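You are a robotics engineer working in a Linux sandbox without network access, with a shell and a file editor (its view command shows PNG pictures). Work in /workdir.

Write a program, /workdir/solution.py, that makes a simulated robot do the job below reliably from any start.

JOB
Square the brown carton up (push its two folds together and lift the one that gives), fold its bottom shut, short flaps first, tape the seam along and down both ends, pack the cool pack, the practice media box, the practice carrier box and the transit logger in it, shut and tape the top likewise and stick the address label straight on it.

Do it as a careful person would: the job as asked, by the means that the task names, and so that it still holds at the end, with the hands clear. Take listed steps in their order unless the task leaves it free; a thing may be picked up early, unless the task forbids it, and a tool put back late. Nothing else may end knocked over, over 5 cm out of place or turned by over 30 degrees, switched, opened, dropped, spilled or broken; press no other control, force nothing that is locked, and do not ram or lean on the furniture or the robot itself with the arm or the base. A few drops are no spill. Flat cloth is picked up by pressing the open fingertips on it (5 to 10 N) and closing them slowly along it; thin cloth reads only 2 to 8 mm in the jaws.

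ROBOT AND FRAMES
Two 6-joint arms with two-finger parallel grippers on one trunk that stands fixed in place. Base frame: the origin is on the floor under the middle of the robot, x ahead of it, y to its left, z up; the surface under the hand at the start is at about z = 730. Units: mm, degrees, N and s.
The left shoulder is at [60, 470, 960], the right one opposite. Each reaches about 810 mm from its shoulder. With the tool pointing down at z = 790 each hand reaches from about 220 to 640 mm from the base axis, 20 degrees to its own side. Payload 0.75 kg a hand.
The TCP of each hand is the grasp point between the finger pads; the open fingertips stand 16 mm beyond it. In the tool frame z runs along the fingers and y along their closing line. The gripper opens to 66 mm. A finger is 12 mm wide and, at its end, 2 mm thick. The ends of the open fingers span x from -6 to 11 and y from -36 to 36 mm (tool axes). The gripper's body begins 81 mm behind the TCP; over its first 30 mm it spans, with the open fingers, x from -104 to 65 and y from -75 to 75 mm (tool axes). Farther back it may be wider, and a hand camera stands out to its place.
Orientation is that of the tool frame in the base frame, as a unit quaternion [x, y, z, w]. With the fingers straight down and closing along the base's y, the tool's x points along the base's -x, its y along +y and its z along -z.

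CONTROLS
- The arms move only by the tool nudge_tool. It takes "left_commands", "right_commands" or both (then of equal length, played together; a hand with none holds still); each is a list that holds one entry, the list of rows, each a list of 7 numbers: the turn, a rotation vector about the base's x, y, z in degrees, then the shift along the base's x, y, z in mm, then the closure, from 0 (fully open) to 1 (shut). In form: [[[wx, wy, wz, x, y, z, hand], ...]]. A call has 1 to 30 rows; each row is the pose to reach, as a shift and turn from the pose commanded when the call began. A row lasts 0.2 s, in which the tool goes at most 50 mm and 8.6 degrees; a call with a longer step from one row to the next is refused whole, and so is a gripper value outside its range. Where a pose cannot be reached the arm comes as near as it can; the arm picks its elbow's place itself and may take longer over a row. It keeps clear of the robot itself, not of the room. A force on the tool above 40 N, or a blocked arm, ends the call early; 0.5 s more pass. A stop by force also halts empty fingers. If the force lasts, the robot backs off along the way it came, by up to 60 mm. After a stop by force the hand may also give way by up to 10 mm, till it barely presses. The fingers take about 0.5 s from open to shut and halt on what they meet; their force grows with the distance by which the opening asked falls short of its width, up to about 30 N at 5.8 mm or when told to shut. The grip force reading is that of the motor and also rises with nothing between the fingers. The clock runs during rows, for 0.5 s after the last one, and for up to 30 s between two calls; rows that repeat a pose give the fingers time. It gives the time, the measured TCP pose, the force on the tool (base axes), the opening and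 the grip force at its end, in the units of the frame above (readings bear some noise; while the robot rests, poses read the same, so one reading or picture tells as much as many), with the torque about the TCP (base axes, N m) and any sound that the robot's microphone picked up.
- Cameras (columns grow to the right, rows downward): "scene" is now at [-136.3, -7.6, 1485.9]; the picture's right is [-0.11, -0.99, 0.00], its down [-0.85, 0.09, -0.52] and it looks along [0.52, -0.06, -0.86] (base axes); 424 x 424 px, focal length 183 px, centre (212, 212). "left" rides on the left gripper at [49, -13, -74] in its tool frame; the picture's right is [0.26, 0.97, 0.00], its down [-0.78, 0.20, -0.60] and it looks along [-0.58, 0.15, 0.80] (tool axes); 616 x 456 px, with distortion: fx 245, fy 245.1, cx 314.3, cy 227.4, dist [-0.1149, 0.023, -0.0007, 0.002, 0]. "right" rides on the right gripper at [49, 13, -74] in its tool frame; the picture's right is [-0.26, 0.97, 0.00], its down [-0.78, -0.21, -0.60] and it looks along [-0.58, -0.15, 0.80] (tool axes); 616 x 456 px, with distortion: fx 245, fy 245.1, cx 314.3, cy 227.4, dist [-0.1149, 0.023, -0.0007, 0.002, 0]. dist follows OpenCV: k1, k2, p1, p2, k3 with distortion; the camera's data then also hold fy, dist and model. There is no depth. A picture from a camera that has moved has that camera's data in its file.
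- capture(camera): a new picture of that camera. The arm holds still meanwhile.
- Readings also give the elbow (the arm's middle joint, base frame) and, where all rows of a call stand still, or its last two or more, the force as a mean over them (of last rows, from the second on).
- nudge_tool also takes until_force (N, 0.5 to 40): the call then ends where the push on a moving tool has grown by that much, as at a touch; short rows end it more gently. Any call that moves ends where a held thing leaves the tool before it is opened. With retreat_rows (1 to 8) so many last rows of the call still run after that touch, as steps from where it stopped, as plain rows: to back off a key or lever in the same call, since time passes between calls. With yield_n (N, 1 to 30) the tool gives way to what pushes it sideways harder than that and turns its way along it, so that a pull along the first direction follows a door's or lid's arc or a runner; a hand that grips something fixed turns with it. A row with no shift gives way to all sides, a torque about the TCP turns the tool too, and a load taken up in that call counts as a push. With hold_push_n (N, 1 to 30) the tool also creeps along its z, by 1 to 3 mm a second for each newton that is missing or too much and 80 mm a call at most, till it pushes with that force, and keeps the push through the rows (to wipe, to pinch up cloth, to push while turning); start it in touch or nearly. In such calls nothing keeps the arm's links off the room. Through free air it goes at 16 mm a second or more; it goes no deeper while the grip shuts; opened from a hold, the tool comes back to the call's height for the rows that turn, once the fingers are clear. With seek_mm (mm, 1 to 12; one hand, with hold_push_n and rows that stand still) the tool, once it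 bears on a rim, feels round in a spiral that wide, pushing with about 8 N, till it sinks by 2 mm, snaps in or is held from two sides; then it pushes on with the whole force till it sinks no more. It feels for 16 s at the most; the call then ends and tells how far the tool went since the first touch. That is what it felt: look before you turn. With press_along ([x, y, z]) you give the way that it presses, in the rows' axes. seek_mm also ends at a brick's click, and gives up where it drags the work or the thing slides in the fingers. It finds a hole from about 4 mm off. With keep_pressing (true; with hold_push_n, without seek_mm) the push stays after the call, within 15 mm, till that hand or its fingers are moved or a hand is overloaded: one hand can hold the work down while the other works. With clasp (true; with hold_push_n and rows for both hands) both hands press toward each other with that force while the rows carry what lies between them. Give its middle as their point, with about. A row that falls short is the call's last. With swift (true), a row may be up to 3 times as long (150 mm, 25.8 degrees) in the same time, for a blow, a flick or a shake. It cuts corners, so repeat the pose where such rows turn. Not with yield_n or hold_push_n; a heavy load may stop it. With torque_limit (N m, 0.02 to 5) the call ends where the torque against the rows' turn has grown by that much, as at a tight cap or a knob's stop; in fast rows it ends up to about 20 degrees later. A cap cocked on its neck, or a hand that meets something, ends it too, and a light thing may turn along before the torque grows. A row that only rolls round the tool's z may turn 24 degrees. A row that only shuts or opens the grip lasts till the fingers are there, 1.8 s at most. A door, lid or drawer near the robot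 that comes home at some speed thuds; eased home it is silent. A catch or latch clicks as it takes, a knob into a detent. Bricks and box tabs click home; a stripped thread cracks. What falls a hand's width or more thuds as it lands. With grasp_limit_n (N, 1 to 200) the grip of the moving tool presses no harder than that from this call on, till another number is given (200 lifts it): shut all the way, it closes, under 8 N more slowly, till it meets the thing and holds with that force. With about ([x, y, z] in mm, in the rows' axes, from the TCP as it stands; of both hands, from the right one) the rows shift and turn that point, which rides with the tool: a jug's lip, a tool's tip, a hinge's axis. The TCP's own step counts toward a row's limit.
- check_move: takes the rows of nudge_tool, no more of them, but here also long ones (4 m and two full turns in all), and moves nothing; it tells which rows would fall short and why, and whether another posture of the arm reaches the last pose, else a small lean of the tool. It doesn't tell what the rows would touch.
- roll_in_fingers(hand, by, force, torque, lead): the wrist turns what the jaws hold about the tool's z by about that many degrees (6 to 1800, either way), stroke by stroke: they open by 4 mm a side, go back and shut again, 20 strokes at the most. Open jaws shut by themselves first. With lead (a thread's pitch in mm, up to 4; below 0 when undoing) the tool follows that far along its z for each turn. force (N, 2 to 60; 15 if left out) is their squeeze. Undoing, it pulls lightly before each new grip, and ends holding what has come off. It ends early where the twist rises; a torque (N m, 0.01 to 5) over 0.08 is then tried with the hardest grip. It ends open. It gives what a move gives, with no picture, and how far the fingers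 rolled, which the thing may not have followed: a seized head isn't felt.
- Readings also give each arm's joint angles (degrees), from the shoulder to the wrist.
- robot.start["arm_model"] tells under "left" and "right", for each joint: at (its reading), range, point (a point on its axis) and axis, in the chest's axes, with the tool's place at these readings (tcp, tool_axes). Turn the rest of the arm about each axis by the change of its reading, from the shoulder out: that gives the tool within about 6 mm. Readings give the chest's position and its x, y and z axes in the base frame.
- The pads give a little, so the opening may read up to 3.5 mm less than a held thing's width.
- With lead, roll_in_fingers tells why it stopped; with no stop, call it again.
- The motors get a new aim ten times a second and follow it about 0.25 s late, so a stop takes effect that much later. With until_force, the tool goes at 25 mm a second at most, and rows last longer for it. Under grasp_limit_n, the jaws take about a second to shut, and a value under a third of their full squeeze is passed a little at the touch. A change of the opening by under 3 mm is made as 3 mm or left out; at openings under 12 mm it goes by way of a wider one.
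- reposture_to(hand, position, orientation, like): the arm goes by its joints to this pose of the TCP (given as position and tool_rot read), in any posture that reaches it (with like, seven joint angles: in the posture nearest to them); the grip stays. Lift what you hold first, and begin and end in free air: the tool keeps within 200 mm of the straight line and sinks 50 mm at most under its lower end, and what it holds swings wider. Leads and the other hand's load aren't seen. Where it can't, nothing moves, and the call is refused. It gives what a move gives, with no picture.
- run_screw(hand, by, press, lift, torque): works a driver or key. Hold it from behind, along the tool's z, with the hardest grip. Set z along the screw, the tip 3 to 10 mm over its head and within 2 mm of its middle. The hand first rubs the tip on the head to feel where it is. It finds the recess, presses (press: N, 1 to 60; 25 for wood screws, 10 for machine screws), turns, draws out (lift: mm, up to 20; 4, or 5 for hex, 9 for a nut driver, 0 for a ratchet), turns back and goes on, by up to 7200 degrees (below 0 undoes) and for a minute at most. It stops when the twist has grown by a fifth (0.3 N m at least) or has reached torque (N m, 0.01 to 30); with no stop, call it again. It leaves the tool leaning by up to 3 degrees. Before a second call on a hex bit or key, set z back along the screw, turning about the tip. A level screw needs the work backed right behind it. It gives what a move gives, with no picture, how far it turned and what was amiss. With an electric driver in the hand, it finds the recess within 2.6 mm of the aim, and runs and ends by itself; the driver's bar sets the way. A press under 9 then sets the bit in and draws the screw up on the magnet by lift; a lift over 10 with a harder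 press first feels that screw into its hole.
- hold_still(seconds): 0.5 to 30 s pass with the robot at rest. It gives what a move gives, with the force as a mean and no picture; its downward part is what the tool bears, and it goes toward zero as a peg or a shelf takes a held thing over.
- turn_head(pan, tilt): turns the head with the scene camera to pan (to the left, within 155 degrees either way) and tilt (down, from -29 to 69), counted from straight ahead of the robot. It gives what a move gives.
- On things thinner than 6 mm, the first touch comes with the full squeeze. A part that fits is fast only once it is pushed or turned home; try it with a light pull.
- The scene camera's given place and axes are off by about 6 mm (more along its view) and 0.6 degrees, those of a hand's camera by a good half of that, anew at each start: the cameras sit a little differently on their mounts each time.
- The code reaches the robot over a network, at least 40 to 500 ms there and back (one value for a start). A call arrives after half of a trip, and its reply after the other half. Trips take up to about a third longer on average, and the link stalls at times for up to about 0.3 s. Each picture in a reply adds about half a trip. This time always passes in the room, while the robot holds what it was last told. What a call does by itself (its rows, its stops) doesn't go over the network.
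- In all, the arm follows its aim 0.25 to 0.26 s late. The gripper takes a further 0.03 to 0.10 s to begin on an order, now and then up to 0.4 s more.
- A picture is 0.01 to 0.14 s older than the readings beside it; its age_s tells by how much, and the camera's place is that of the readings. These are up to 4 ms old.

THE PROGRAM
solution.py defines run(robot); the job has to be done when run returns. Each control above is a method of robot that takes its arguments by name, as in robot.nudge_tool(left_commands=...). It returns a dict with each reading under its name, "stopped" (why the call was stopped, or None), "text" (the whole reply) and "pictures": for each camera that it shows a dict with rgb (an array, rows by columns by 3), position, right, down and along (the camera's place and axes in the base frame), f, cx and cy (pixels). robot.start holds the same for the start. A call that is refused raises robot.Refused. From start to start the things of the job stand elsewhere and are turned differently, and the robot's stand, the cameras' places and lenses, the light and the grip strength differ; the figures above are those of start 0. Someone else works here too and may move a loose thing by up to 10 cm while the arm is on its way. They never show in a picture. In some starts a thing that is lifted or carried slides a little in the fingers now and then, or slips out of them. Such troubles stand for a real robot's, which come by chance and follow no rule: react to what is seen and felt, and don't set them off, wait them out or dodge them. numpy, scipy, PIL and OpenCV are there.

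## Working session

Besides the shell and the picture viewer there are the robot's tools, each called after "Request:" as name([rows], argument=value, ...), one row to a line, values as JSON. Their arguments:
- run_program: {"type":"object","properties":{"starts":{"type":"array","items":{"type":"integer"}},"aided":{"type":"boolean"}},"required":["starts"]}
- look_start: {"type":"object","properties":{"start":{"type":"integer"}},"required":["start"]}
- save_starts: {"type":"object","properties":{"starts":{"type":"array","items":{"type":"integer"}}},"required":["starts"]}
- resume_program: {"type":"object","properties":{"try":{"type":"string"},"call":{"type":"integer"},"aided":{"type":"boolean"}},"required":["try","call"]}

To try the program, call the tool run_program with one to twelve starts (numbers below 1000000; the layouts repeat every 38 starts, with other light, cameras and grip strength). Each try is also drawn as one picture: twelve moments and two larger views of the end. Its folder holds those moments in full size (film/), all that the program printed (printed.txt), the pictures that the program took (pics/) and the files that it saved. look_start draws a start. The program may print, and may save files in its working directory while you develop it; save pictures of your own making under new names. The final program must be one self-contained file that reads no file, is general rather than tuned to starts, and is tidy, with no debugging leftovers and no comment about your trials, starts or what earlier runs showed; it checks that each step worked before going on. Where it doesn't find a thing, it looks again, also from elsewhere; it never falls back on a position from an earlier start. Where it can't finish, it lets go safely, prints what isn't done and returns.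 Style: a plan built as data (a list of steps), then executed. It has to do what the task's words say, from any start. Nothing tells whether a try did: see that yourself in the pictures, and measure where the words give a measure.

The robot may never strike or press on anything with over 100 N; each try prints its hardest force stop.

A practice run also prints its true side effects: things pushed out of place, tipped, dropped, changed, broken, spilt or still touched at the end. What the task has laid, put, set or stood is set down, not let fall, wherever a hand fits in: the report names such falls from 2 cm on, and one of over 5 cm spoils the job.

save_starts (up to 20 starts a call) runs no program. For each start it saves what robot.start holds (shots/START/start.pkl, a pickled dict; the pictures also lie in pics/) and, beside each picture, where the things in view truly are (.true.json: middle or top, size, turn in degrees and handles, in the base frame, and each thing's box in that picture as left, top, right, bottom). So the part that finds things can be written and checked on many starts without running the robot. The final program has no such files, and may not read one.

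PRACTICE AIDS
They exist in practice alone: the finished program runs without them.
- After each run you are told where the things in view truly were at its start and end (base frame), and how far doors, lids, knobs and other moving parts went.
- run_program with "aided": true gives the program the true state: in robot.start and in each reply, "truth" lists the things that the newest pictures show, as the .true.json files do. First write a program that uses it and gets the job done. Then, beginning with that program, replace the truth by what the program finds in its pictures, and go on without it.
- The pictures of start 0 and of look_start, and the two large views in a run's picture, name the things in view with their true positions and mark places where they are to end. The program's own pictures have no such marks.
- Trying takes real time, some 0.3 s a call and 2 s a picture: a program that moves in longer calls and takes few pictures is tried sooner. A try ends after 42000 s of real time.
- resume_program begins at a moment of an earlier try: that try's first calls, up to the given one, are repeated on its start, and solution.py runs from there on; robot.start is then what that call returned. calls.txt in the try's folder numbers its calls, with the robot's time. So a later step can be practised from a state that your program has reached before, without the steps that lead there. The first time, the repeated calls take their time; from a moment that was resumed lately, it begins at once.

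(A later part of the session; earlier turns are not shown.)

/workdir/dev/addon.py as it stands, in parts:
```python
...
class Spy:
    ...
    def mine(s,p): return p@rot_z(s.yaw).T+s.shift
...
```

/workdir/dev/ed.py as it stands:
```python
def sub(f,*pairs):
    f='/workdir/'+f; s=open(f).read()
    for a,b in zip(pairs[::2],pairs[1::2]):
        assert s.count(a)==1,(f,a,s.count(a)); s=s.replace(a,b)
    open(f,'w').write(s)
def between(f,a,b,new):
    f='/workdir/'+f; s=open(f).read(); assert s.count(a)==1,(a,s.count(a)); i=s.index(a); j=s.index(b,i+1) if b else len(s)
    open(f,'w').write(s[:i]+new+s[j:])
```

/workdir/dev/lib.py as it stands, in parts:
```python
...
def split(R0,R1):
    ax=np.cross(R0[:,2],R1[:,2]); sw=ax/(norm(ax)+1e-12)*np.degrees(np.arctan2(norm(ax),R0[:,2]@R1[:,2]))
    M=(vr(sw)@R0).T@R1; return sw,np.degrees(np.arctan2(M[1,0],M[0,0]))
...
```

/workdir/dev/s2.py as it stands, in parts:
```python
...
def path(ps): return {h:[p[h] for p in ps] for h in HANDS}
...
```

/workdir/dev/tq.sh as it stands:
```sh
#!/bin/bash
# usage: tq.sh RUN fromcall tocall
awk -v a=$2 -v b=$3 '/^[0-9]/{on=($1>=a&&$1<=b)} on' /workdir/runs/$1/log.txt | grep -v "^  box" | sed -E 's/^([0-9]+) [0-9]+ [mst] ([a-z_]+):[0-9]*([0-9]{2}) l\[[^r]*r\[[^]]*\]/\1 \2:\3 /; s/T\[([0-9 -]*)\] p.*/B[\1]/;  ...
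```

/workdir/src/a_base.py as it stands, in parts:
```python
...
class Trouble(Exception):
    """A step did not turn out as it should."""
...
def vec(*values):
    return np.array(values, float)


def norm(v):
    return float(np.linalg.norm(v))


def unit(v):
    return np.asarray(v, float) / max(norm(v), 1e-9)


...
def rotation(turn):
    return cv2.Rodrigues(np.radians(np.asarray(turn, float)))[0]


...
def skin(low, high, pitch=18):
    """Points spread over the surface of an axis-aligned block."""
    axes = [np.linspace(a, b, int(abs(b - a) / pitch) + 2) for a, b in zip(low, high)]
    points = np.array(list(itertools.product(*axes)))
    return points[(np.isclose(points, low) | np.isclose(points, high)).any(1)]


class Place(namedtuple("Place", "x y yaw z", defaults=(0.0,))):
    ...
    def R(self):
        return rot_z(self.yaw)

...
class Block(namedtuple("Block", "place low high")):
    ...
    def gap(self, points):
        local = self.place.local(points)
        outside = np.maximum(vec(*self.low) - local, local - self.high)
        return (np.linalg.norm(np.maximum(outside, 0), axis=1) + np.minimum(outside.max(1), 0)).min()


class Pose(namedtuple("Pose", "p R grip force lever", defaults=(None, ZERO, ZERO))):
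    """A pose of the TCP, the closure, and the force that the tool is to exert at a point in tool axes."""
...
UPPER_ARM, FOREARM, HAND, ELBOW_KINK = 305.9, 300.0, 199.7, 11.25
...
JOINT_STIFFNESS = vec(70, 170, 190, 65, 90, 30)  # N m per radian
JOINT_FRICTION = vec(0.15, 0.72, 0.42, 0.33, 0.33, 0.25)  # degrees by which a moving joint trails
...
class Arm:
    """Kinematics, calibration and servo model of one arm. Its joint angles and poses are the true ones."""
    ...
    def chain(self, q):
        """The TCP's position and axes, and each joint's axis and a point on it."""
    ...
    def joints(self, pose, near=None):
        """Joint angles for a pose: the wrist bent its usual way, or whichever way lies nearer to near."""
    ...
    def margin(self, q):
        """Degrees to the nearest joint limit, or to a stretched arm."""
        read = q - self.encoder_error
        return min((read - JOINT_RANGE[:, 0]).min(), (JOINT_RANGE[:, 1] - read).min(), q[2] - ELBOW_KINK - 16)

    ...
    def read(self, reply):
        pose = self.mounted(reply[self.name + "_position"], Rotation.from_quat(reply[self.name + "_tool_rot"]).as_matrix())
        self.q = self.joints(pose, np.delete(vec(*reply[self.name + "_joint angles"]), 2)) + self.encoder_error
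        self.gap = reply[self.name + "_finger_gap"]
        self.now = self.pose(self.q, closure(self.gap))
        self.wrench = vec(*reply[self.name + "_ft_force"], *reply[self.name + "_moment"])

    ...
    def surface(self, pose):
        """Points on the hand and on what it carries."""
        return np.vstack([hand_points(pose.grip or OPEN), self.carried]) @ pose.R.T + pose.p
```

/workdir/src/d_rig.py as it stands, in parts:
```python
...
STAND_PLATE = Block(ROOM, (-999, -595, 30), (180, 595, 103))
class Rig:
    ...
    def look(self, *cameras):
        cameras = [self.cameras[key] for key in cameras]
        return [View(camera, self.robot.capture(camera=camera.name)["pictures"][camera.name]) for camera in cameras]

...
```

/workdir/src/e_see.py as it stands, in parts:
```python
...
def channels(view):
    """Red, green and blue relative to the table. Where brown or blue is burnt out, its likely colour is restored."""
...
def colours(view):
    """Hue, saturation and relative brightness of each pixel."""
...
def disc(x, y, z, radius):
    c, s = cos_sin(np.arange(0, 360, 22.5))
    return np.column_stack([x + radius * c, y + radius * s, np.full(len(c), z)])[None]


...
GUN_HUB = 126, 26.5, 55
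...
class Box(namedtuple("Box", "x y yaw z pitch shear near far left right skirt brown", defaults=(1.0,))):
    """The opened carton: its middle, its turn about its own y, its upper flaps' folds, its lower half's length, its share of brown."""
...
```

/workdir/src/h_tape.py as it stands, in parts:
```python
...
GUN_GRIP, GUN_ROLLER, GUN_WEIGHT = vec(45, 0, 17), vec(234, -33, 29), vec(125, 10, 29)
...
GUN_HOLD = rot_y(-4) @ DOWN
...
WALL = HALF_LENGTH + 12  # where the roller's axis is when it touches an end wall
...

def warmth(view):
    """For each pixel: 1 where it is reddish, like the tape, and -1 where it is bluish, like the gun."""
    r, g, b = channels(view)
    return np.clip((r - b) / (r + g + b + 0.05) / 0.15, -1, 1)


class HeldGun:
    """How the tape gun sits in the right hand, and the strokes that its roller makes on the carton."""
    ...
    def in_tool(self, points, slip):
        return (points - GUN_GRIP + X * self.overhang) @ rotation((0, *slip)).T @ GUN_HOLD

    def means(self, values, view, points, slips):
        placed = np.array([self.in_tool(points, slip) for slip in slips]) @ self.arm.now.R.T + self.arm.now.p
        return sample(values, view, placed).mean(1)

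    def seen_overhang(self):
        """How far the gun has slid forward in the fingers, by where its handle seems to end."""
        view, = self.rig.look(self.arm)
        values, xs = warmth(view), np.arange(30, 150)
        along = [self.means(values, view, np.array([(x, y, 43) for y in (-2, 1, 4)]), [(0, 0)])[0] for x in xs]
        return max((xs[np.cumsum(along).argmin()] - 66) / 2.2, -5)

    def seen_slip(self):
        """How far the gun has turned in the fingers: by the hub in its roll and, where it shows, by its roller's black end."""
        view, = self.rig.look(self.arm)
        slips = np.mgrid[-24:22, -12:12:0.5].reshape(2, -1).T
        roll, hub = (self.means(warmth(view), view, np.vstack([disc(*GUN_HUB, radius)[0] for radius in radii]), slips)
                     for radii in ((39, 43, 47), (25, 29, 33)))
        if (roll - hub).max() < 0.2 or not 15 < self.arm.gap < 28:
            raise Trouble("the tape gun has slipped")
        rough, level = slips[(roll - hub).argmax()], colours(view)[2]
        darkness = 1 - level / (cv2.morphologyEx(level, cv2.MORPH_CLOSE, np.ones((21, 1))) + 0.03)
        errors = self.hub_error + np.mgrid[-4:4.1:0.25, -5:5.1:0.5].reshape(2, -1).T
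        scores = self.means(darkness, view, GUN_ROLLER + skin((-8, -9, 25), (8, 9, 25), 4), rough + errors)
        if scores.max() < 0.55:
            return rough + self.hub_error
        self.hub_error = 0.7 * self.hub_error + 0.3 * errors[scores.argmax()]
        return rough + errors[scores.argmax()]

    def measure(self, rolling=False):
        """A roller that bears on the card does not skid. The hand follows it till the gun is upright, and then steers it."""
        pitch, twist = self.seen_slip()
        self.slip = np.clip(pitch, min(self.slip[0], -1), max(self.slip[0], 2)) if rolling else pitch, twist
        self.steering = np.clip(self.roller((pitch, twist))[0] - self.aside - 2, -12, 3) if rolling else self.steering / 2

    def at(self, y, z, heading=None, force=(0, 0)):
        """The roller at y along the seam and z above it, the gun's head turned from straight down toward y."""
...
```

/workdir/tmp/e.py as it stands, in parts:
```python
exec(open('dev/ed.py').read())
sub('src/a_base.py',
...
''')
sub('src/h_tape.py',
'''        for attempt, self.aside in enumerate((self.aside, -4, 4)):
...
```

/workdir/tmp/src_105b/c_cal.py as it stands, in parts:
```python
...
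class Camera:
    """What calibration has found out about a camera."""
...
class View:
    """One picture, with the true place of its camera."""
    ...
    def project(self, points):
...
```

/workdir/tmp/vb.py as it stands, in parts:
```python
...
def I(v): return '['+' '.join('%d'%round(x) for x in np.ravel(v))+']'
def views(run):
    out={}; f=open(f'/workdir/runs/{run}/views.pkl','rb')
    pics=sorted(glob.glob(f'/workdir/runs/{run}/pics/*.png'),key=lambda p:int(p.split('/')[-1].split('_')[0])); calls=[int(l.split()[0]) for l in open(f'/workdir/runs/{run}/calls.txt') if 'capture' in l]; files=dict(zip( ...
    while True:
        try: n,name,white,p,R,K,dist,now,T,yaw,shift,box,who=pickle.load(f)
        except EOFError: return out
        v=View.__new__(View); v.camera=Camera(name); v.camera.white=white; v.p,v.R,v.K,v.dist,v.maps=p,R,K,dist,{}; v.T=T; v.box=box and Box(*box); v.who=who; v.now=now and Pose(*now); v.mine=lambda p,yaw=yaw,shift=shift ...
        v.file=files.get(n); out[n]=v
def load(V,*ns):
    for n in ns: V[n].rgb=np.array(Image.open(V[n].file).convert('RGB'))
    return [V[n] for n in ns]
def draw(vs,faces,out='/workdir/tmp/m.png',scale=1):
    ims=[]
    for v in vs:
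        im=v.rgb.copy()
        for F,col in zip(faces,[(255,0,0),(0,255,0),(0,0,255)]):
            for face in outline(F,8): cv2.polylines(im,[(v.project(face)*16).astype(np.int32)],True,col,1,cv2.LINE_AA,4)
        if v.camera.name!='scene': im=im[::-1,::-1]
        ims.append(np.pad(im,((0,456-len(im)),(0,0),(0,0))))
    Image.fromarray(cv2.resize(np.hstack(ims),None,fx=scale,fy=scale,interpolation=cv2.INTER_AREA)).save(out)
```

```bash
cd /workdir && cat > tmp/ds.py <<'E'
exec(open('tmp/vb.py').read())
import os
out=[]
for d in sorted(glob.glob('runs/10[0-9]_start*')):
    r=d[5:]
    if not os.path.exists(d+'/views.pkl'): continue
    V=views(r); cur=None
    for n,v in V.items():
        if v.who[0]=='seen_overhang': cur=[]; out.append((r,n,cur))
        elif v.who[0]!='seen_slip': 
            if v.camera.name!='scene': cur=None
            continue
        if cur is None or not v.file or 'blue tape gun' not in v.T: continue
        t=v.T['blue tape gun']; o,c=(v.mine(vec(*p)) for p in (t['handles'][0],t['centre'])); G=v.now.R@GUN_HOLD.T; w=np.degrees(np.cross(unit((93,17.5,0)),unit((c-o)@G)))
        cur.append(dict(n=n,file=v.file,white=v.camera.white,p=v.p,R=v.R,K=v.K,dist=v.dist,now=tuple(v.now),end=c+G@rotation(w)@vec(141,-50.5,25),w=w,kind=v.who[0]))
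out=[o for o in out if len(o[2])>3]
pickle.dump(out,open('tmp/guns.pkl','wb')); print(len(out),sum(len(o[2]) for o in out),sorted({o[0].split('start')[1] for o in out}))
E
python3 tmp/ds.py
cat > tmp/ev.py <<'E'
exec(open('tmp/vb.py').read())
if len(sys.argv)>1 and sys.argv[1]!='-': exec(open(sys.argv[1]).read())
D=pickle.load(open('tmp/guns.pkl','rb'))
class O: pass
def one(o):
    r,n0,L=o
    g=HeldGun.__new__(HeldGun); g.slip=g.hub_error=np.zeros(2); g.overhang=0; g.arm=O(); g.arm.gap=20; g.rig=O(); E=[]
    for d in L:
        v=View.__new__(View); v.camera=Camera('right'); v.camera.white=d['white']; v.p,v.R,v.K,v.dist,v.maps=d['p'],d['R'],d['K'],d['dist'],{}; v.rgb=np.array(Image.open(d['file']).convert('RGB'))
        g.arm.now=Pose(*d['now']); g.rig.look=lambda a:[v]
        if d['kind']=='seen_overhang': g.overhang=g.seen_overhang(); continue
        h=g.hub_error
        try: s=g.seen_slip()
        except Trouble: continue
        a,b=v.project(np.array([g.arm.now.p+g.arm.now.R@g.in_tool(GUN_ROLLER+Z*25,s),d['end']]))
        E.append((d['n'],*(a-b),h is not g.hub_error,*g.hub_error,*d['w'][1:]))
    return r,n0,np.array(E)
import multiprocessing
res=multiprocessing.Pool(2).map(one,D); pickle.dump(res,open('tmp/res.pkl','wb'))
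A=[]
for r,n0,E in res:
    if not len(E): continue
    e=np.hypot(*E[:,1:3].T); A+=list(zip(e,E[:,3]))
    if (e>12).any(): print(r,n0,'seen %d/%d'%(E[:,3].sum(),len(E)),'bad',(e>12).sum(),*['%d(%d,%d%s)'%(*x[:3],'' if x[3] else 'h') for x in E[e>12][:5]])
A=np.array(A); print(len(A),'seen',A[:,1].mean(),np.percentile(A[:,0],(50,90,97,99)),(A[:,0]>12).sum())
E
time python3 tmp/ev.py
```

```text
62 1833 ['1', '11', '13', '14', '16', '17', '18', '19', '3', '39', '41', '45', '51', '52', '53', '56', '57', '7', '76', '8', '80', '81', '82', '86', '88', '9', '92']
103_start1 232 seen 27/27 bad 4 275(3,12) 291(2,12) 294(2,12) 300(1,11)
103_start11 269 seen 26/26 bad 1 346(13,1)
103_start14 261 seen 29/29 bad 1 341(17,0)
103_start16 253 seen 24/24 bad 2 254(3,11) 324(12,0)
103_start17 263 seen 24/24 bad 1 332(14,1)
103_start18 197 seen 25/25 bad 2 259(1,12) 271(10,6)
103_start3 227 seen 24/24 bad 2 268(1,11) 295(10,7)
103_start7 267 seen 25/25 bad 1 339(13,3)
103_start8 242 seen 24/24 bad 5 293(8,8) 303(12,8) 306(12,8) 309(10,6) 312(13,1)
103_start9 243 seen 26/26 bad 2 308(12,-3) 317(12,-2)
104_start16 486 seen 0/2 bad 2 498(36,-38h) 506(44,1h)
105_start11 276 seen 28/28 bad 11 309(5,12) 313(6,10) 317(4,12) 319(2,12) 321(3,12)
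105_start11 631 seen 24/24 bad 5 675(4,11) 681(5,11) 693(4,13) 696(3,13) 702(11,4)
105_start17 296 seen 35/35 bad 26 321(2,11) 330(4,12) 332(0,12) 334(1,12) 336(1,13)
105_start17 520 seen 15/29 bad 8 532(3,12) 535(0,14) 537(1,14) 539(0,12) 543(0,12h)
105_start17 879 seen 24/24 bad 11 904(1,12) 909(5,11) 919(2,13) 921(0,12) 923(3,15)
105_start45 655 seen 30/32 bad 2 656(4,13) 752(14,0)
105_start53 590 seen 28/31 bad 7 662(12,2) 665(17,1) 668(14,3) 671(15,1) 674(14,2h)
105_start56 203 seen 5/31 bad 7 262(-12,3h) 266(-11,4h) 268(-16,4h) 270(-14,6h) 279(6,10h)
105_start56 358 seen 27/27 bad 1 428(12,-1)
105_start56 731 seen 29/31 bad 2 814(13,-1) 817(18,-1)
105_start57 592 seen 24/24 bad 2 654(3,13) 663(9,8)
105_start8 601 seen 28/37 bad 15 602(11,10) 613(10,9) 619(9,6) 659(-3,25) 665(-4,12h)
105_start9 239 seen 26/26 bad 1 311(15,-1)
105_start9 600 seen 19/25 bad 4 661(3,13h) 667(-5,10h) 670(-13,9h) 673(-2,13h)
107_start17 265 seen 24/24 bad 5 302(2,14) 304(3,13) 306(2,12) 308(3,12) 310(3,11)
107_start17 620 seen 21/37 bad 20 621(4,12) 664(7,10h) 676(10,8h) 679(29,-4) 682(17,4h)
107_start52 245 seen 30/30 bad 1 337(12,-1)
107_start56 207 seen 32/32 bad 2 304(17,-1) 307(14,0)
107_start56 589 seen 35/40 bad 1 590(5,14)
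107_start76 549 seen 24/24 bad 1 611(8,8)
107_start8 243 seen 24/24 bad 6 265(9,7) 274(10,6) 280(9,9) 282(8,10) 286(9,8)
107_start8 582 seen 33/34 bad 11 614(8,8) 620(10,9) 628(9,7) 630(11,10) 632(8,8)
107_start80 262 seen 24/24 bad 1 317(0,12)
107_start81 617 seen 24/24 bad 2 656(5,11) 658(6,12)
107_start82 348 seen 30/32 bad 1 411(0,12)
107_start82 727 seen 24/24 bad 1 798(12,4)
107_start86 250 seen 25/25 bad 3 251(6,11) 314(12,-1) 320(12,0)
107_start86 602 seen 25/25 bad 11 637(4,11) 639(4,11) 645(3,12) 649(5,10) 651(4,12)
107_start88 243 seen 54/54 bad 34 280(-20,8) 282(-25,11) 306(-19,14) 308(-27,16) 312(5,22)
107_start88 473 seen 64/64 bad 56 506(-17,14) 508(-22,12) 510(-32,9) 514(-39,12) 518(-43,8)
107_start88 736 seen 49/50 bad 33 777(4,11) 779(6,10) 795(3,11) 798(-21,29) 801(-26,33)
107_start88 1032 seen 49/49 bad 39 1068(-20,20) 1070(-24,20) 1072(-34,22) 1074(-40,22) 1076(-31,25)
107_start92 243 seen 23/24 bad 3 303(0,14) 306(0,12) 315(13,0)
107_start92 582 seen 24/24 bad 7 626(3,11) 636(3,13) 639(5,12) 642(2,13) 645(4,12)
1766 seen 0.9467723669309174 [ 8.5 23.2 64.7 71.6] 363
real	2m4.932s
user	3m21.318s
sys	0m35.647s
```

```bash
cd /workdir && python3 - <<'E'
s=open('tmp/ev.py').read()
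s=s.replace("    e=np.hypot(*E[:,1:3].T)","    E[:,1:3]-=np.median(E[:12,1:3],axis=0); e=np.hypot(*E[:,1:3].T)")
open('tmp/ev.py','w').write(s)
exec(open('dev/ed.py').read())
sub('src/h_tape.py','''        darkness = 1 - level / (cv2.morphologyEx(level, cv2.MORPH_CLOSE, np.ones((21, 1))) + 0.03)
''','''        around = cv2.morphologyEx(np.pad(level, ((0, 21), (0, 0))), cv2.MORPH_CLOSE, np.ones((21, 1)))[:-21]
        darkness = 1 - (level + 0.03) / (around + 0.03)
''','''        scores = self.means(darkness, view, GUN_ROLLER + skin((-8, -9, 25), (8, 9, 25), 4), rough + errors)
        if scores.max() < 0.55:
''','''        end, *flanks = (self.means(darkness, view, GUN_ROLLER + skin((-8, a, 25), (8, b, 25), 4), rough + errors)
                        for a, b in ((-9, 9), (-26, -17), (17, 26)))
        scores = end - np.minimum(*flanks)
        if scores.max() < 0.4:
''')
E
python3 tmp/ev.py
```

```text
103_start11 269 seen 26/26 bad 5 331(27,-14) 334(29,-17) 337(30,-14) 340(30,-17) 343(14,0)
103_start14 261 seen 24/29 bad 3 332(30,-16) 335(29,-16) 341(36,-16)
103_start17 263 seen 24/24 bad 1 332(25,-18)
103_start19 262 seen 25/25 bad 4 322(25,-13) 325(29,-13) 328(30,-16) 331(29,-17)
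103_start9 243 seen 21/26 bad 1 317(-14,-2h)
104_start16 486 seen 0/2 bad 2 498(-4,-19h) 506(4,19h)
105_start11 276 seen 28/28 bad 7 334(23,-13) 340(29,-17) 343(26,-16) 346(28,-15) 349(34,-18)
105_start17 296 seen 27/35 bad 18 346(27,-15) 350(28,-15) 353(36,-16) 356(23,-11h) 364(21,-11h)
105_start17 520 seen 11/29 bad 14 560(37,0h) 566(-4,-16) 568(-6,-14) 570(-4,-16) 572(3,-17)
105_start45 258 seen 36/36 bad 15 314(-3,-12) 318(-1,-12) 326(-4,-12) 328(-3,-14) 332(-4,-13)
105_start45 655 seen 22/32 bad 2 656(3,15) 749(-13,-1h)
105_start53 590 seen 25/31 bad 10 652(25,-16) 656(28,-18) 659(32,-16) 662(31,-17) 665(45,-19)
105_start56 203 seen 5/31 bad 3 262(-11,-4h) 268(-15,-3h) 270(-13,0h)
105_start56 731 seen 9/31 bad 1 790(-13,-2h)
105_start8 601 seen 19/37 bad 10 672(-12,-1h) 678(-13,3h) 681(-17,0h) 684(-12,2h) 687(-14,1h)
105_start9 239 seen 26/26 bad 4 302(27,-18) 305(28,-19) 308(29,-15) 311(14,-4)
105_start9 600 seen 18/25 bad 6 658(26,-18) 661(30,-22) 664(26,-22) 667(35,-23) 670(13,-17h)
107_start52 245 seen 30/30 bad 1 325(22,-18)
107_start52 632 seen 23/30 bad 5 712(26,-14) 715(35,-15) 718(35,-15) 721(32,-15) 724(17,-12h)
107_start52 788 seen 14/24 bad 2 832(23,-19) 836(23,-21)
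107_start56 207 seen 32/32 bad 4 295(-8,-11) 298(-6,-13) 301(-5,-12) 304(16,-8)
107_start56 589 seen 22/40 bad 13 590(15,7) 659(23,-22) 663(25,-17) 670(28,-16) 673(29,-15)
107_start8 582 seen 29/34 bad 2 678(-12,1h) 681(-13,-1h)
107_start82 348 seen 31/32 bad 4 443(22,-16) 446(28,-18) 449(26,-17) 452(11,-15h)
107_start86 602 seen 24/25 bad 1 672(24,-15)
107_start88 243 seen 54/54 bad 26 312(18,-11) 315(24,-10) 318(27,-12) 321(27,-12) 324(25,-10)
107_start88 473 seen 8/64 bad 2 553(-11,-4h) 642(8,9h)
107_start88 736 seen 50/50 bad 26 789(16,-15) 792(20,-16) 823(20,-19) 826(24,-17) 829(27,-18)
107_start88 1032 seen 49/49 bad 10 1086(21,-17) 1089(16,-14) 1168(17,-13) 1171(23,-12) 1174(22,-13)
1766 seen 0.8454133635334088 [ 2.8 13.6 34.7 53.8] 202
```

```bash
cd /workdir && cat > tmp/sh.py <<'E'
exec(open('tmp/vb.py').read())
D=pickle.load(open('tmp/guns.pkl','rb')); res=pickle.load(open('tmp/res.pkl','rb'))
def crop(key):
    r,n=key.split(':'); r=r.replace('_','_start'); n=int(n)
    d=[d for o in D if o[0]==r for d in o[2] if d['n']==n][0]; e=[x for o in res if o[0]==r for x in o[2] if x[0]==n][0]
    v=View.__new__(View); v.camera=Camera('right'); v.camera.white=d['white']; v.p,v.R,v.K,v.dist,v.maps=d['p'],d['R'],d['K'],d['dist'],{}; v.rgb=np.array(Image.open(d['file']).convert('RGB'))
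    t=v.project(d['end'][None])[0]; im=cv2.resize(v.rgb,None,fx=2,fy=2,interpolation=cv2.INTER_CUBIC)
    for p,col in zip((t,t+e[1:3]),[(0,255,0),(255,0,0)]): cv2.circle(im,tuple(int(x*2) for x in p),4,col,1)
    im=np.ascontiguousarray(im[672:912,480:820][::-1,::-1]); cv2.putText(im,key,(5,230),0,.5,(255,255,255)); return im
ims=[crop(k) for k in sys.argv[1:]]; ims+=[ims[0]*0]*(-len(ims)%4)
Image.fromarray(np.vstack([np.hstack(ims[i:i+4]) for i in range(0,len(ims),4)])).save('tmp/m.png')
E
python3 tmp/sh.py 103_11:334 103_19:325 105_17:560 105_17:568 105_45:318 105_53:656 105_56:268 105_8:681 107_52:715 107_56:663 107_88:318 107_88:553
```

```text
(no output)
```

View /workdir/tmp/m.png

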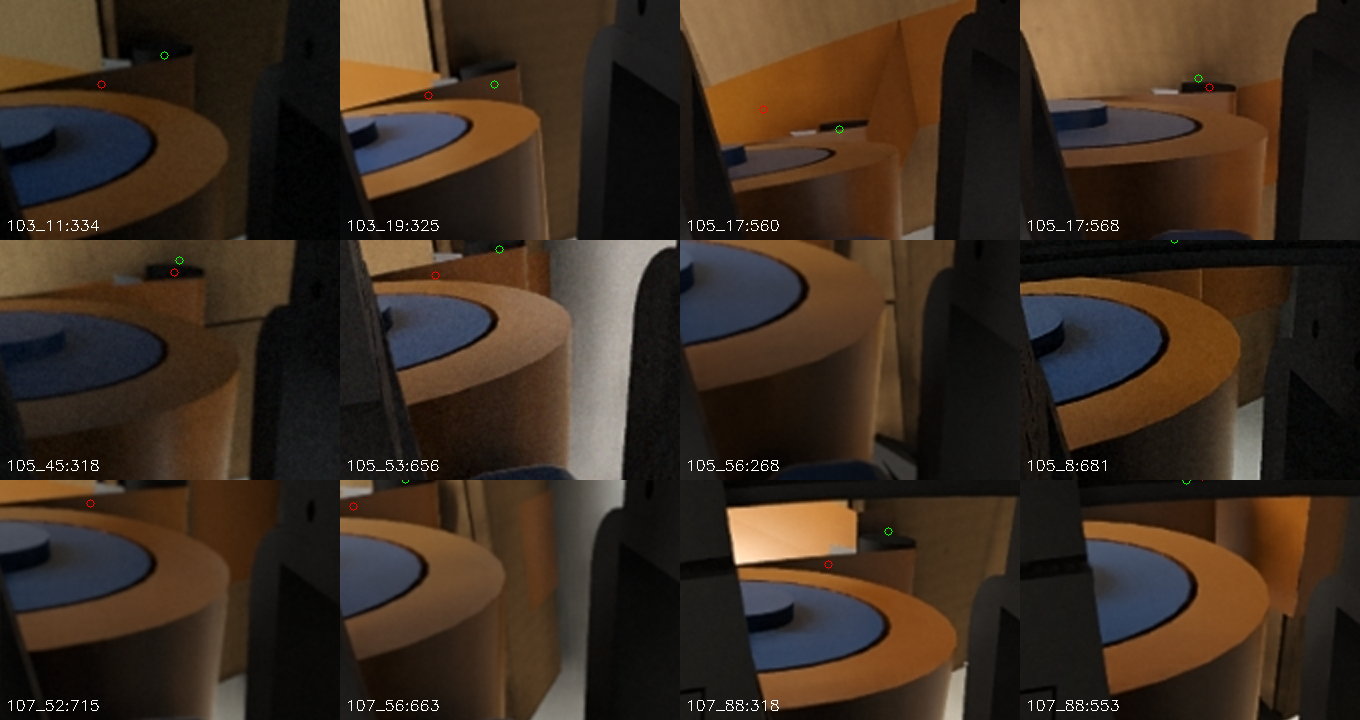

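```bash
cd /workdir && python3 - <<'E'
exec(open('dev/ed.py').read())
sub('src/h_tape.py','''        darkness = 1 - (level + 0.03) / (around + 0.03)
''','''        darkness = 1 - level / (around + 0.03)
''','''        end, *flanks = (self.means(darkness, view, GUN_ROLLER + skin((-8, a, 25), (8, b, 25), 4), rough + errors)
                        for a, b in ((-9, 9), (-26, -17), (17, 26)))
        scores = end - np.minimum(*flanks)
        if scores.max() < 0.4:
''','''        scores = self.means(darkness, view, GUN_ROLLER + skin((-8, -9, 25), (8, 9, 25), 4), rough + errors)
        if scores.max() < 0.55:
''')
E
python3 tmp/ev.py
```

```text
103_start16 253 seen 24/24 bad 1 324(11,-5)
103_start9 243 seen 21/26 bad 1 317(-14,-2h)
104_start16 486 seen 0/2 bad 2 498(-4,-19h) 506(4,19h)
105_start11 276 seen 28/28 bad 1 352(24,-16)
105_start17 520 seen 11/29 bad 13 560(37,0h) 566(-2,-16) 568(-5,-14) 570(-3,-16) 572(4,-17)
105_start17 879 seen 18/24 bad 1 946(16,-2)
105_start45 258 seen 36/36 bad 14 314(-3,-12) 318(-1,-12) 326(-4,-12) 328(-5,-14) 332(-5,-13)
105_start45 655 seen 21/32 bad 2 656(3,15) 749(-13,-1h)
105_start56 203 seen 5/31 bad 3 262(-11,-4h) 268(-15,-3h) 270(-13,0h)
105_start56 358 seen 20/27 bad 1 409(-7,-9h)
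105_start56 731 seen 9/31 bad 1 790(-13,-2h)
105_start8 601 seen 27/37 bad 15 659(-6,19) 665(-11,5h) 672(-14,3h) 678(-15,9h) 681(3,-12)
105_start9 239 seen 26/26 bad 1 311(12,-4)
105_start9 600 seen 14/25 bad 1 670(-15,0h)
107_start52 245 seen 30/30 bad 1 337(11,-5)
107_start52 632 seen 23/30 bad 5 712(26,-14) 715(37,-16) 718(44,-14) 721(50,-14) 724(25,-12h)
107_start56 207 seen 32/32 bad 5 295(-6,-11) 298(-5,-12) 301(7,-9) 304(14,-8) 307(11,-6)
107_start56 589 seen 20/40 bad 3 657(-11,-4h) 667(-3,-11) 720(11,-6)
107_start8 582 seen 33/34 bad 5 651(5,16) 672(17,16) 675(15,13) 678(-2,14) 681(19,10)
107_start86 250 seen 25/25 bad 2 314(10,-6) 320(11,-5)
107_start86 602 seen 25/25 bad 2 672(25,-17) 675(11,-4)
107_start88 243 seen 54/54 bad 22 324(21,-11) 327(16,-14) 348(22,-11) 351(26,-10) 354(34,-12)
107_start88 473 seen 8/64 bad 2 553(-11,-4h) 642(8,9h)
107_start88 736 seen 49/50 bad 24 823(19,-18) 826(23,-19) 829(28,-19) 832(26,-20) 835(26,-18)
107_start88 1032 seen 49/49 bad 31 1086(21,-17) 1089(21,-14) 1092(23,-14) 1095(23,-15) 1098(23,-15)
1766 seen 0.8318233295583239 [ 2.8 11.1 37.6 82.2] 159
```

```bash
cd /workdir && grep -n "GUN_HUB\b.*=\|def disc" -A3 src/e_see.py | head -12; cat > tmp/v1.py <<'E'
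def seen_slip(self):
    view, = self.rig.look(self.arm)
    slips = np.mgrid[-24:22, -12:12:0.5].reshape(2, -1).T
    W=warmth(view)
    roll, hub = (self.means(W, view, np.vstack([disc(*GUN_HUB, radius)[0] for radius in radii]), slips)
                 for radii in ((39, 43, 47), (25, 29, 33)))
    if (roll - hub).max() < 0.2: raise Trouble("the tape gun has slipped")
    return slips[(roll - hub).argmax()]
HeldGun.seen_slip=seen_slip
E
python3 tmp/ev.py tmp/v1.py | tail -32 | cut -c1-150
```

```text
205:def disc(x, y, z, radius):
206-    c, s = cos_sin(np.arange(0, 360, 22.5))
207-    return np.column_stack([x + radius * c, y + radius * s, np.full(len(c), z)])[None]
208-
--
246:GUN_HUB = 126, 26.5, 55
247-GUN = Thing("tape gun", [Part("shiny blue", 1, disc(*GUN_HUB, 36)), Part("blue", 1, cuboid(-59, 64, -9, 9, 16, 43))],
248-            [((-62, -11, 0), (70, 11, 45)), ((70, -28, 0), (178, 80, 58)), ((178, -56, 0), (244, 25, 56))],
249-            (-720, -100), range(-56, 57, 8))
103_start11 269 seen 0/26 bad 1 343(-17,-5h)
103_start19 262 seen 0/25 bad 1 334(-12,0h)
103_start3 227 seen 0/24 bad 4 252(-13,0h) 276(-12,0h) 292(-12,-1h) 295(-11,-1h)
103_start8 242 seen 0/24 bad 2 309(-21,0h) 312(-17,-1h)
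103_start9 243 seen 0/26 bad 5 299(-14,-2h) 302(-14,-3h) 314(-14,1h) 317(-21,-1h) 320(-22,-2h)
104_start16 486 seen 0/2 bad 2 498(-4,-19h) 506(4,19h)
105_start17 520 seen 0/29 bad 4 560(36,0h) 564(17,-4h) 570(-10,-6h) 572(23,0h)
105_start39 251 seen 0/27 bad 1 275(12,-1h)
105_start39 591 seen 0/27 bad 1 671(-18,0h)
105_start41 592 seen 0/24 bad 1 662(-12,0h)
105_start45 258 seen 0/36 bad 6 316(-15,-2h) 318(-11,-4h) 334(-13,-1h) 361(-12,0h) 364(-19,0h)
105_start45 655 seen 0/32 bad 1 749(-13,1h)
105_start53 254 seen 0/24 bad 6 255(-12,0h) 295(-15,0h) 297(-14,-2h) 315(-12,-4h) 318(-15,-3h)
105_start53 590 seen 0/31 bad 2 591(12,2h) 606(12,0h)
105_start56 203 seen 0/31 bad 2 268(-14,-2h) 270(-12,0h)
105_start56 731 seen 0/31 bad 1 790(-11,-2h)
105_start57 238 seen 0/24 bad 1 294(-13,-2h)
105_start8 601 seen 0/37 bad 10 672(-12,-1h) 678(-13,3h) 681(-16,0h) 684(-12,3h) 687(-14,1h)
105_start9 600 seen 0/25 bad 1 670(-12,-2h)
107_start56 589 seen 0/40 bad 1 689(13,0h)
107_start76 549 seen 0/24 bad 4 571(-17,-3h) 573(-17,-1h) 611(-13,1h) 614(-14,1h)
107_start8 243 seen 0/24 bad 1 308(-15,0h)
107_start8 582 seen 0/34 bad 4 645(-17,0h) 651(-12,-2h) 678(-11,3h) 681(-12,0h)
107_start86 602 seen 0/25 bad 1 675(-14,-2h)
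107_start88 243 seen 0/54 bad 4 383(5,11h) 395(7,10h) 401(7,9h) 407(7,11h)
107_start88 473 seen 0/64 bad 2 553(-11,-5h) 642(8,8h)
107_start88 1032 seen 0/49 bad 8 1076(12,3h) 1130(13,5h) 1136(14,7h) 1139(11,8h) 1149(11,6h)
107_start92 582 seen 0/24 bad 2 648(-13,1h) 651(-12,0h)
1766 seen 0.0 [ 3.5  9.  12.8 15.8] 79
```

```bash
cd /workdir && cat > tmp/v2.py <<'E'
def seen_slip(self):
    view, = self.rig.look(self.arm)
    slips = np.mgrid[-24:22, -12:12:0.5].reshape(2, -1).T
    W=warmth(view); _,saturation,level=colours(view)
    def ring(values,radii): return self.means(values, view, np.vstack([disc(*GUN_HUB, radius)[0] for radius in radii]), slips)
    contrast=ring(W,(39,43,47))-ring(W,(25,29,33))
    if contrast.max() < 0.2: raise Trouble("the tape gun has slipped")
    rough=slips[contrast.argmax()]
    around = cv2.morphologyEx(np.pad(level, ((0, 21), (0, 0))), cv2.MORPH_CLOSE, np.ones((21, 1)))[:-21]
    r,g,b=channels(view)
    chroma=(r-b)/(r+g+b+0.1)
    darkness = 1 - level / (around + 0.03)
    changes=np.mgrid[-4:4.1:0.25, -5:5.1:0.5].reshape(2, -1).T
    errors = self.hub_error + changes
    P=GUN_ROLLER + skin((-8, -9, 25), (8, 9, 25), 4)
    scores = self.means(darkness, view, P, rough + errors)-2*np.maximum(self.means(chroma, view, P, rough + errors)-0.12,0)-0.006*(changes**2).sum(1)
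    if scores.max() < 0.5:
        return rough + self.hub_error
    self.hub_error = np.clip(0.7 * self.hub_error + 0.3 * errors[scores.argmax()],-5,5)
    return rough + errors[scores.argmax()]
HeldGun.seen_slip=seen_slip
E
python3 tmp/ev.py tmp/v2.py | tail -32 | cut -c1-150; python3 - <<'E'
import pickle,numpy as np
np.set_printoptions(precision=1,suppress=True,linewidth=200)
res=pickle.load(open('/workdir/tmp/res.pkl','rb'))
H=np.array([E[:12,4:6][-1] for r,n,E in res if len(E)>12]); print(np.percentile(H,(0,5,25,50,75,95,100),axis=0).T)
E
```

```text
103_start9 243 seen 21/26 bad 1 317(-15,-2h)
104_start16 486 seen 0/2 bad 2 498(-4,-19h) 506(4,19h)
105_start17 520 seen 9/29 bad 10 560(37,0h) 564(18,-5h) 566(-4,-15) 568(-6,-15) 570(-5,-16)
105_start45 258 seen 36/36 bad 15 314(-4,-12) 316(-5,-10) 318(-1,-12) 326(-5,-12) 328(-6,-14)
105_start45 655 seen 22/32 bad 2 656(5,15) 749(-13,-1h)
105_start56 203 seen 5/31 bad 3 262(-11,-4h) 268(-15,-3h) 270(-13,0h)
105_start56 731 seen 10/31 bad 1 790(-12,-2h)
105_start8 601 seen 26/37 bad 9 672(-12,-1h) 678(-13,3h) 681(-12,-10) 684(-6,-12) 687(-7,-10)
105_start9 600 seen 15/25 bad 1 670(-13,0h)
107_start56 207 seen 32/32 bad 5 295(-9,-11) 298(-7,-13) 301(-6,-13) 304(7,-9) 307(-5,-10)
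107_start56 589 seen 21/40 bad 2 590(14,7) 667(-3,-11)
107_start8 582 seen 32/34 bad 2 678(-6,14) 681(-9,11)
107_start82 348 seen 31/32 bad 1 452(-10,-6h)
107_start86 602 seen 25/25 bad 1 672(12,0)
107_start88 243 seen 34/54 bad 9 375(9,9h) 377(10,8h) 379(8,10h) 383(7,11h) 395(9,10h)
107_start88 473 seen 8/64 bad 2 553(-11,-4h) 642(8,9h)
1766 seen 0.8012457531143827 [ 2.7  8.4 12.7 15.3] 66
[[-2.  -1.8 -1.4 -1.1 -0.7  0.9  1.1]
 [-4.3 -2.2 -0.6 -0.3  0.2  0.7  1.5]]
```

```bash
cd /workdir && python3 - <<'E'
exec(open('dev/ed.py').read())
sub('src/h_tape.py','''def warmth(view):
''','''def warmth(view, full=0.15):
''','''(r + g + b + 0.05) / 0.15, -1, 1)''','''(r + g + b + 0.05) / full, -1, 1)''')
between('src/h_tape.py','''        rough, level = slips[(roll - hub).argmax()], colours(view)[2]
''','''    def measure(self''','''        guess, level = slips[(roll - hub).argmax()] + self.hub_error, colours(view)[2]
        around = cv2.morphologyEx(np.pad(level, ((0, 21), (0, 0))), cv2.MORPH_CLOSE, np.ones((21, 1)))[:-21]
        changes, end = np.mgrid[-4:4.1:0.25, -5:5.1:0.5].reshape(2, -1).T, GUN_ROLLER + skin((-8, -9, 25), (8, 9, 25), 4)
        darkness, colour = (self.means(values, view, end, guess + changes) for values in (1 - level / (around + 0.03), warmth(view, 0.5)))
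        scores = darkness - np.maximum(colour - 0.27, 0) - 0.006 * (changes ** 2).sum(1)
        change = changes[scores.argmax()] * (scores.max() > 0.5)
        self.hub_error = np.clip(self.hub_error + 0.3 * change, -4.5, 4.5)
        return guess + change

''')
E
python3 tmp/ev.py | tail -1; dev/tq.sh 107_start52 290 312 140;  dev/tq.sh 107_start56 262 280 140; dev/tq.sh 107_start82 405 422 140
```

```text
1766 seen 1.0 [ 2.8  8.5 12.8 15.3] 72

290 roll:66 e[-2 7 -2]g20 roller[0 84 12]  gun(-0.7 0.8) T[-1 0 11 -1 1]
292 roll:66 e[1 2 -4]g20 roller[1 87 11]  gun(-0.7 0.8) T[-1 -1 11 -1 1]
294 roll:66 e[0 2 -7]g20 rip roller[1 99 10] 
295 down_the_end:85 e[-2 5 3]g20 roller[-1 136 9] R[1 142 6]w[-1 -1] B[416 -116 19 126] gun(1.5 5.3) T[0 -1 11 -1 -1]
298 down_the_end:87 e[1 0 7]g20 roller[2 133 -10] R[-6 148 -27]w[-1 -1] B[416 -116 19 126] gun(-1.3 -1.2) T[-1 -2 11 -1 -1] STOP 301 stopped
302 insist:43 e[0 0 0]g20 roller[-2 129 -52]  STOP 303 stopped in row 6 (right hand): the force on the tool passed its limit at 40 N (the re
304 insist:43 e[0 0 0]g20 roller[-6 126 -92] 
305 withdraw:07 e[-6 7 -2]g20 snap roller[-3 144 -95] R[-7 146 -95]w[-3 -2] B[412 -118 19 126]
307 withdraw:08 e[9 -13 -11]g20 roller[6 122 25] R[1 124 24]w[-3 -2] B[412 -118 19 126]
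309 withdraw:09 e[-2 1 3]g20 roller[2 137 37] 
310 land:53 e[-3 1 7]g20 roller[4 139 33] 
311 land:54 e[3 1 1]g20 roller[5 69 27]  gun(-1.9 -2. ) T[-1 0 11 -3 -2]


263 down_the_end:87 e[-4 0 9]g20 roller[-5 134 -8] R[-3 134 -7]w[0 -1] B[412 -117 17 126] gun(1.6 5.7) T[-2 -1 12 0 -2]
266 down_the_end:92 e[5 -7 8]g20 roller[1 120 -15] R[-7 134 -34]w[-1 -1] B[412 -117 17 126] gun(-1.3 -1.3) T[-2 -1 12 -1 -1]
269 down_the_end:92 e[5 -6 -12]g20F[3 25 -11] roller[0 112 -30] R[-8 126 -49]w[-1 -1] B[412 -117 17 126] gun(-1.5 -0.3) T[-2 -1 12 -1 -1] ST
273 insist:43 e[0 0 0]g21 roller[-5 108 -47] 
274 withdraw:07 e[16 -16 -9]g21 roller[4 119 -55] R[-10 151 -71]w[-2 -5] B[411 -118 17 126]
276 withdraw:08 e[16 -16 -11]g21 roller[3 119 24] R[-9 151 7]w[-2 -5] B[411 -118 17 126]
279 withdraw:09 e[1 -4 7]g21 roller[-3 131 41] 
280 land:53 e[2 -4 -3]g21 roller[-4 125 25] 


406 down_the_end:87 e[2 -2 7]g20 roller[3 132 -11] R[10 135 -10]w[0 0] B[408 -106 18 127] gun(-2.3 0.8) T[4 1 12 0 0]
409 down_the_end:92 e[6 -6 5]g20 roller[5 122 -13] R[14 127 -15]w[0 -1] B[408 -105 18 127] gun(-2.3 -0.6) T[4 1 12 0 -1]
412 down_the_end:92 e[4 -2 -18]g20F[4 35 -12] roller[3 119 -30] R[5 127 -36]w[-2 -2] B[408 -106 18 126] gun(-3.5 -1.2) T[3 0 12 -2 -2] STOP 
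416 insist:43 e[0 0 0]g20 rip roller[0 119 -41] 
417 withdraw:07 e[18 -19 -6]g20 roller[5 118 -46] R[4 128 -49]w[-3 -2] B[407 -106 18 126]
419 withdraw:08 e[19 -21 -8]g20 roller[5 117 27] R[4 127 23]w[-3 -2] B[407 -106 18 126]
421 withdraw:09 e[-1 0 1]g20 roller[-5 134 36] 
422 land:53 e[2 -2 5]g20 roller[-2 133 32] 
```

```bash
cd /workdir && cat > tmp/a.py <<'E'
exec(open('tmp/vb.py').read())
arm=Arm('right')
class J: pass
job=J(); job.rig=J(); job.rig.right=arm
gun=HeldGun(job)
def amp(q):
    p,R,axes,piv=arm.chain(q); Jm=np.hstack([np.cross(axes,(p-piv)/1000),axes]); Fi=np.linalg.inv(Jm)[:3]*(JOINT_STIFFNESS*np.radians(JOINT_FRICTION))
    return max(norm(Fi@s) for s in itertools.product((1,-1),repeat=6))
for b in ((403,-120,18),(416,-116,19),(412,-117,17),(408,-106,18),(395,-125,18),(390,-130,18)):
    job.box=Box(*b,126,0,0,90,90,90,90,126)
    for z in (126,52.5):
        job.box=job.box._replace(z=z); out=[]
        for ly in (19,21,23,25):
            GUN_YAWS=17,ly
            qs=[arm.joints(gun.at(*a)[arm]) for a in ((WALL+6,-14,-62),(WALL,-14,-64),(WALL,-56,-62))]
            out.append(' '.join('%d/%d'%(q[2]-ELBOW_KINK,amp(q)) for q in qs))
        qs=[arm.joints(gun.at(*a)[arm]) for a in ((-WALL-16,-50),(-WALL,-50),(-WALL,26))]
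        S=arm.surface(gun.at(-WALL-16,-50)[arm])
        print(b,z,' | '.join(out),'first',*['%d'%arm.margin(q) for q in qs],'plate %d'%STAND_PLATE.gap(S),I(qs[0]))
E
python3 tmp/a.py | cut -c1-3000; grep -n "def slide_box" -A32 src/g_carton.py
```

```text
(403, -120, 18) 126 35/28 37/27 40/25 | 40/25 41/24 44/22 | 45/22 46/22 49/21 | 49/21 50/20 52/20 first 12 17 30 plate 193 [28 -5 138 -163 40 -10]
(403, -120, 18) 52.5 37/27 38/26 39/26 | 42/24 43/23 43/23 | 46/22 47/22 47/21 | 50/20 51/20 51/20 first 8 12 17 plate 133 [28 9 142 -167 57 -3]
(416, -116, 19) 126 32/30 34/29 37/26 | 38/26 39/26 42/24 | 42/24 43/23 46/22 | 46/22 48/21 50/20 first 11 16 28 plate 205 [28 -3 135 -163 40 -9]
(416, -116, 19) 52.5 34/29 35/28 36/28 | 39/25 40/25 41/25 | 44/23 44/23 45/22 | 48/21 49/21 49/21 first 7 11 16 plate 140 [28 11 139 -167 56 -3]
(412, -117, 17) 126 32/30 34/29 37/27 | 37/26 39/26 42/24 | 42/24 43/23 46/22 | 46/22 47/21 50/20 first 12 17 29 plate 198 [28 -4 137 -163 40 -9]
(412, -117, 17) 52.5 34/29 35/28 36/28 | 39/26 40/25 41/25 | 43/23 44/23 45/23 | 48/21 48/21 49/21 first 8 12 17 plate 136 [28 9 141 -167 57 -3]
(408, -106, 18) 126 25/39 27/36 31/31 | 31/31 33/30 37/27 | 37/27 38/26 41/24 | 42/24 43/23 46/22 first 15 20 34 plate 196 [31 -3 136 -159 41 -12]
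(408, -106, 18) 52.5 27/36 28/34 29/33 | 33/30 34/29 35/28 | 38/26 39/25 40/25 | 43/23 44/23 44/23 first 10 15 20 plate 135 [31 10 140 -164 57 -5]
(395, -125, 18) 126 39/25 40/25 43/23 | 43/23 44/22 47/21 | 47/21 48/21 51/20 | 51/20 52/19 55/19 first 12 17 30 plate 186 [28 -7 140 -163 40 -9]
(395, -125, 18) 52.5 40/24 41/24 42/24 | 45/22 45/22 46/22 | 49/21 49/20 50/20 | 52/19 53/19 54/19 first 7 12 17 plate 130 [28 7 144 -167 58 -3]
(390, -130, 18) 126 42/24 43/23 46/22 | 46/22 47/21 50/20 | 50/20 51/20 53/19 | 53/19 54/19 57/18 first 11 16 30 plate 182 [28 -8 142 -164 40 -9]
(390, -130, 18) 52.5 43/23 44/23 45/22 | 47/21 48/21 49/21 | 51/20 52/20 52/19 | 55/19 55/19 56/18 first 7 11 17 plate 128 [28 7 145 -168 59 -3]
190:def slide_box(job, spot, within):
191-    """Slide the standing carton to a spot."""
192-    rig = job.rig
193-
194-    def hands(middle, gap=0.0):
195-        relief = np.clip(3 * (job.box.yaw - 18), 0, 45)  # keeps the left wrist off its stops
196-        return {arm: clasp(arm, middle, rot_z(job.box.shear), tilt, gap, 0 if gap else 6, Z * (33 - roll / 2), roll, 180)
197-                for arm, tilt, roll in zip(rig.arms, (16, 26), (relief, 0))}
198-
199-    for _ in range(3):
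200-        if job.box.middle.distance(spot) < within:
201-            return
202-        start = job.approach(None, lambda box: hands(raised(box.middle, 70), 55), lambda box: hands(box.middle, 22)).middle
203-        end = spot._replace(z=start.z)
204-        rig.move(hands(start), speed=6)
205-        rig.move(hands(raised(start, 3)), hands(raised(end, 3)), speed=8, turn=2)
206-        rig.move(hands(end), speed=5)
207-        rig.move(hands(end, 25), hands(raised(end, 70), 55), speed=15)
208-        job.box = job.box._replace(**end._asdict())
209-        job.see_box()
210-    if job.box.middle.distance(spot) > 2 * within:
211-        raise Trouble("the carton does not slide to its spot")
212-
213-
214-def turn_over(job):
215-    """Set the carton on its taped bottom: the left hand turns it, the shut right one is the pivot."""
216-    rig, (left, right) = job.rig, job.rig.arms
217-
218-    def hands(middle, angle, gap=0.0):
219-        force, turn = 0 if gap else 7, rot_y(-angle) @ rot_z(job.box.shear)
220-        pivot = turn @ (0, -HALF_LENGTH, -19) + Y * HALF_LENGTH
221-        return {left: clasp(left, middle, turn, 14 * cos_sin(angle)[0], gap, force, Z * -19),
222-                right: clasp(right, middle, np.eye(3), 14, gap, force, pivot, spin=180, grip=SHUT)}
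```

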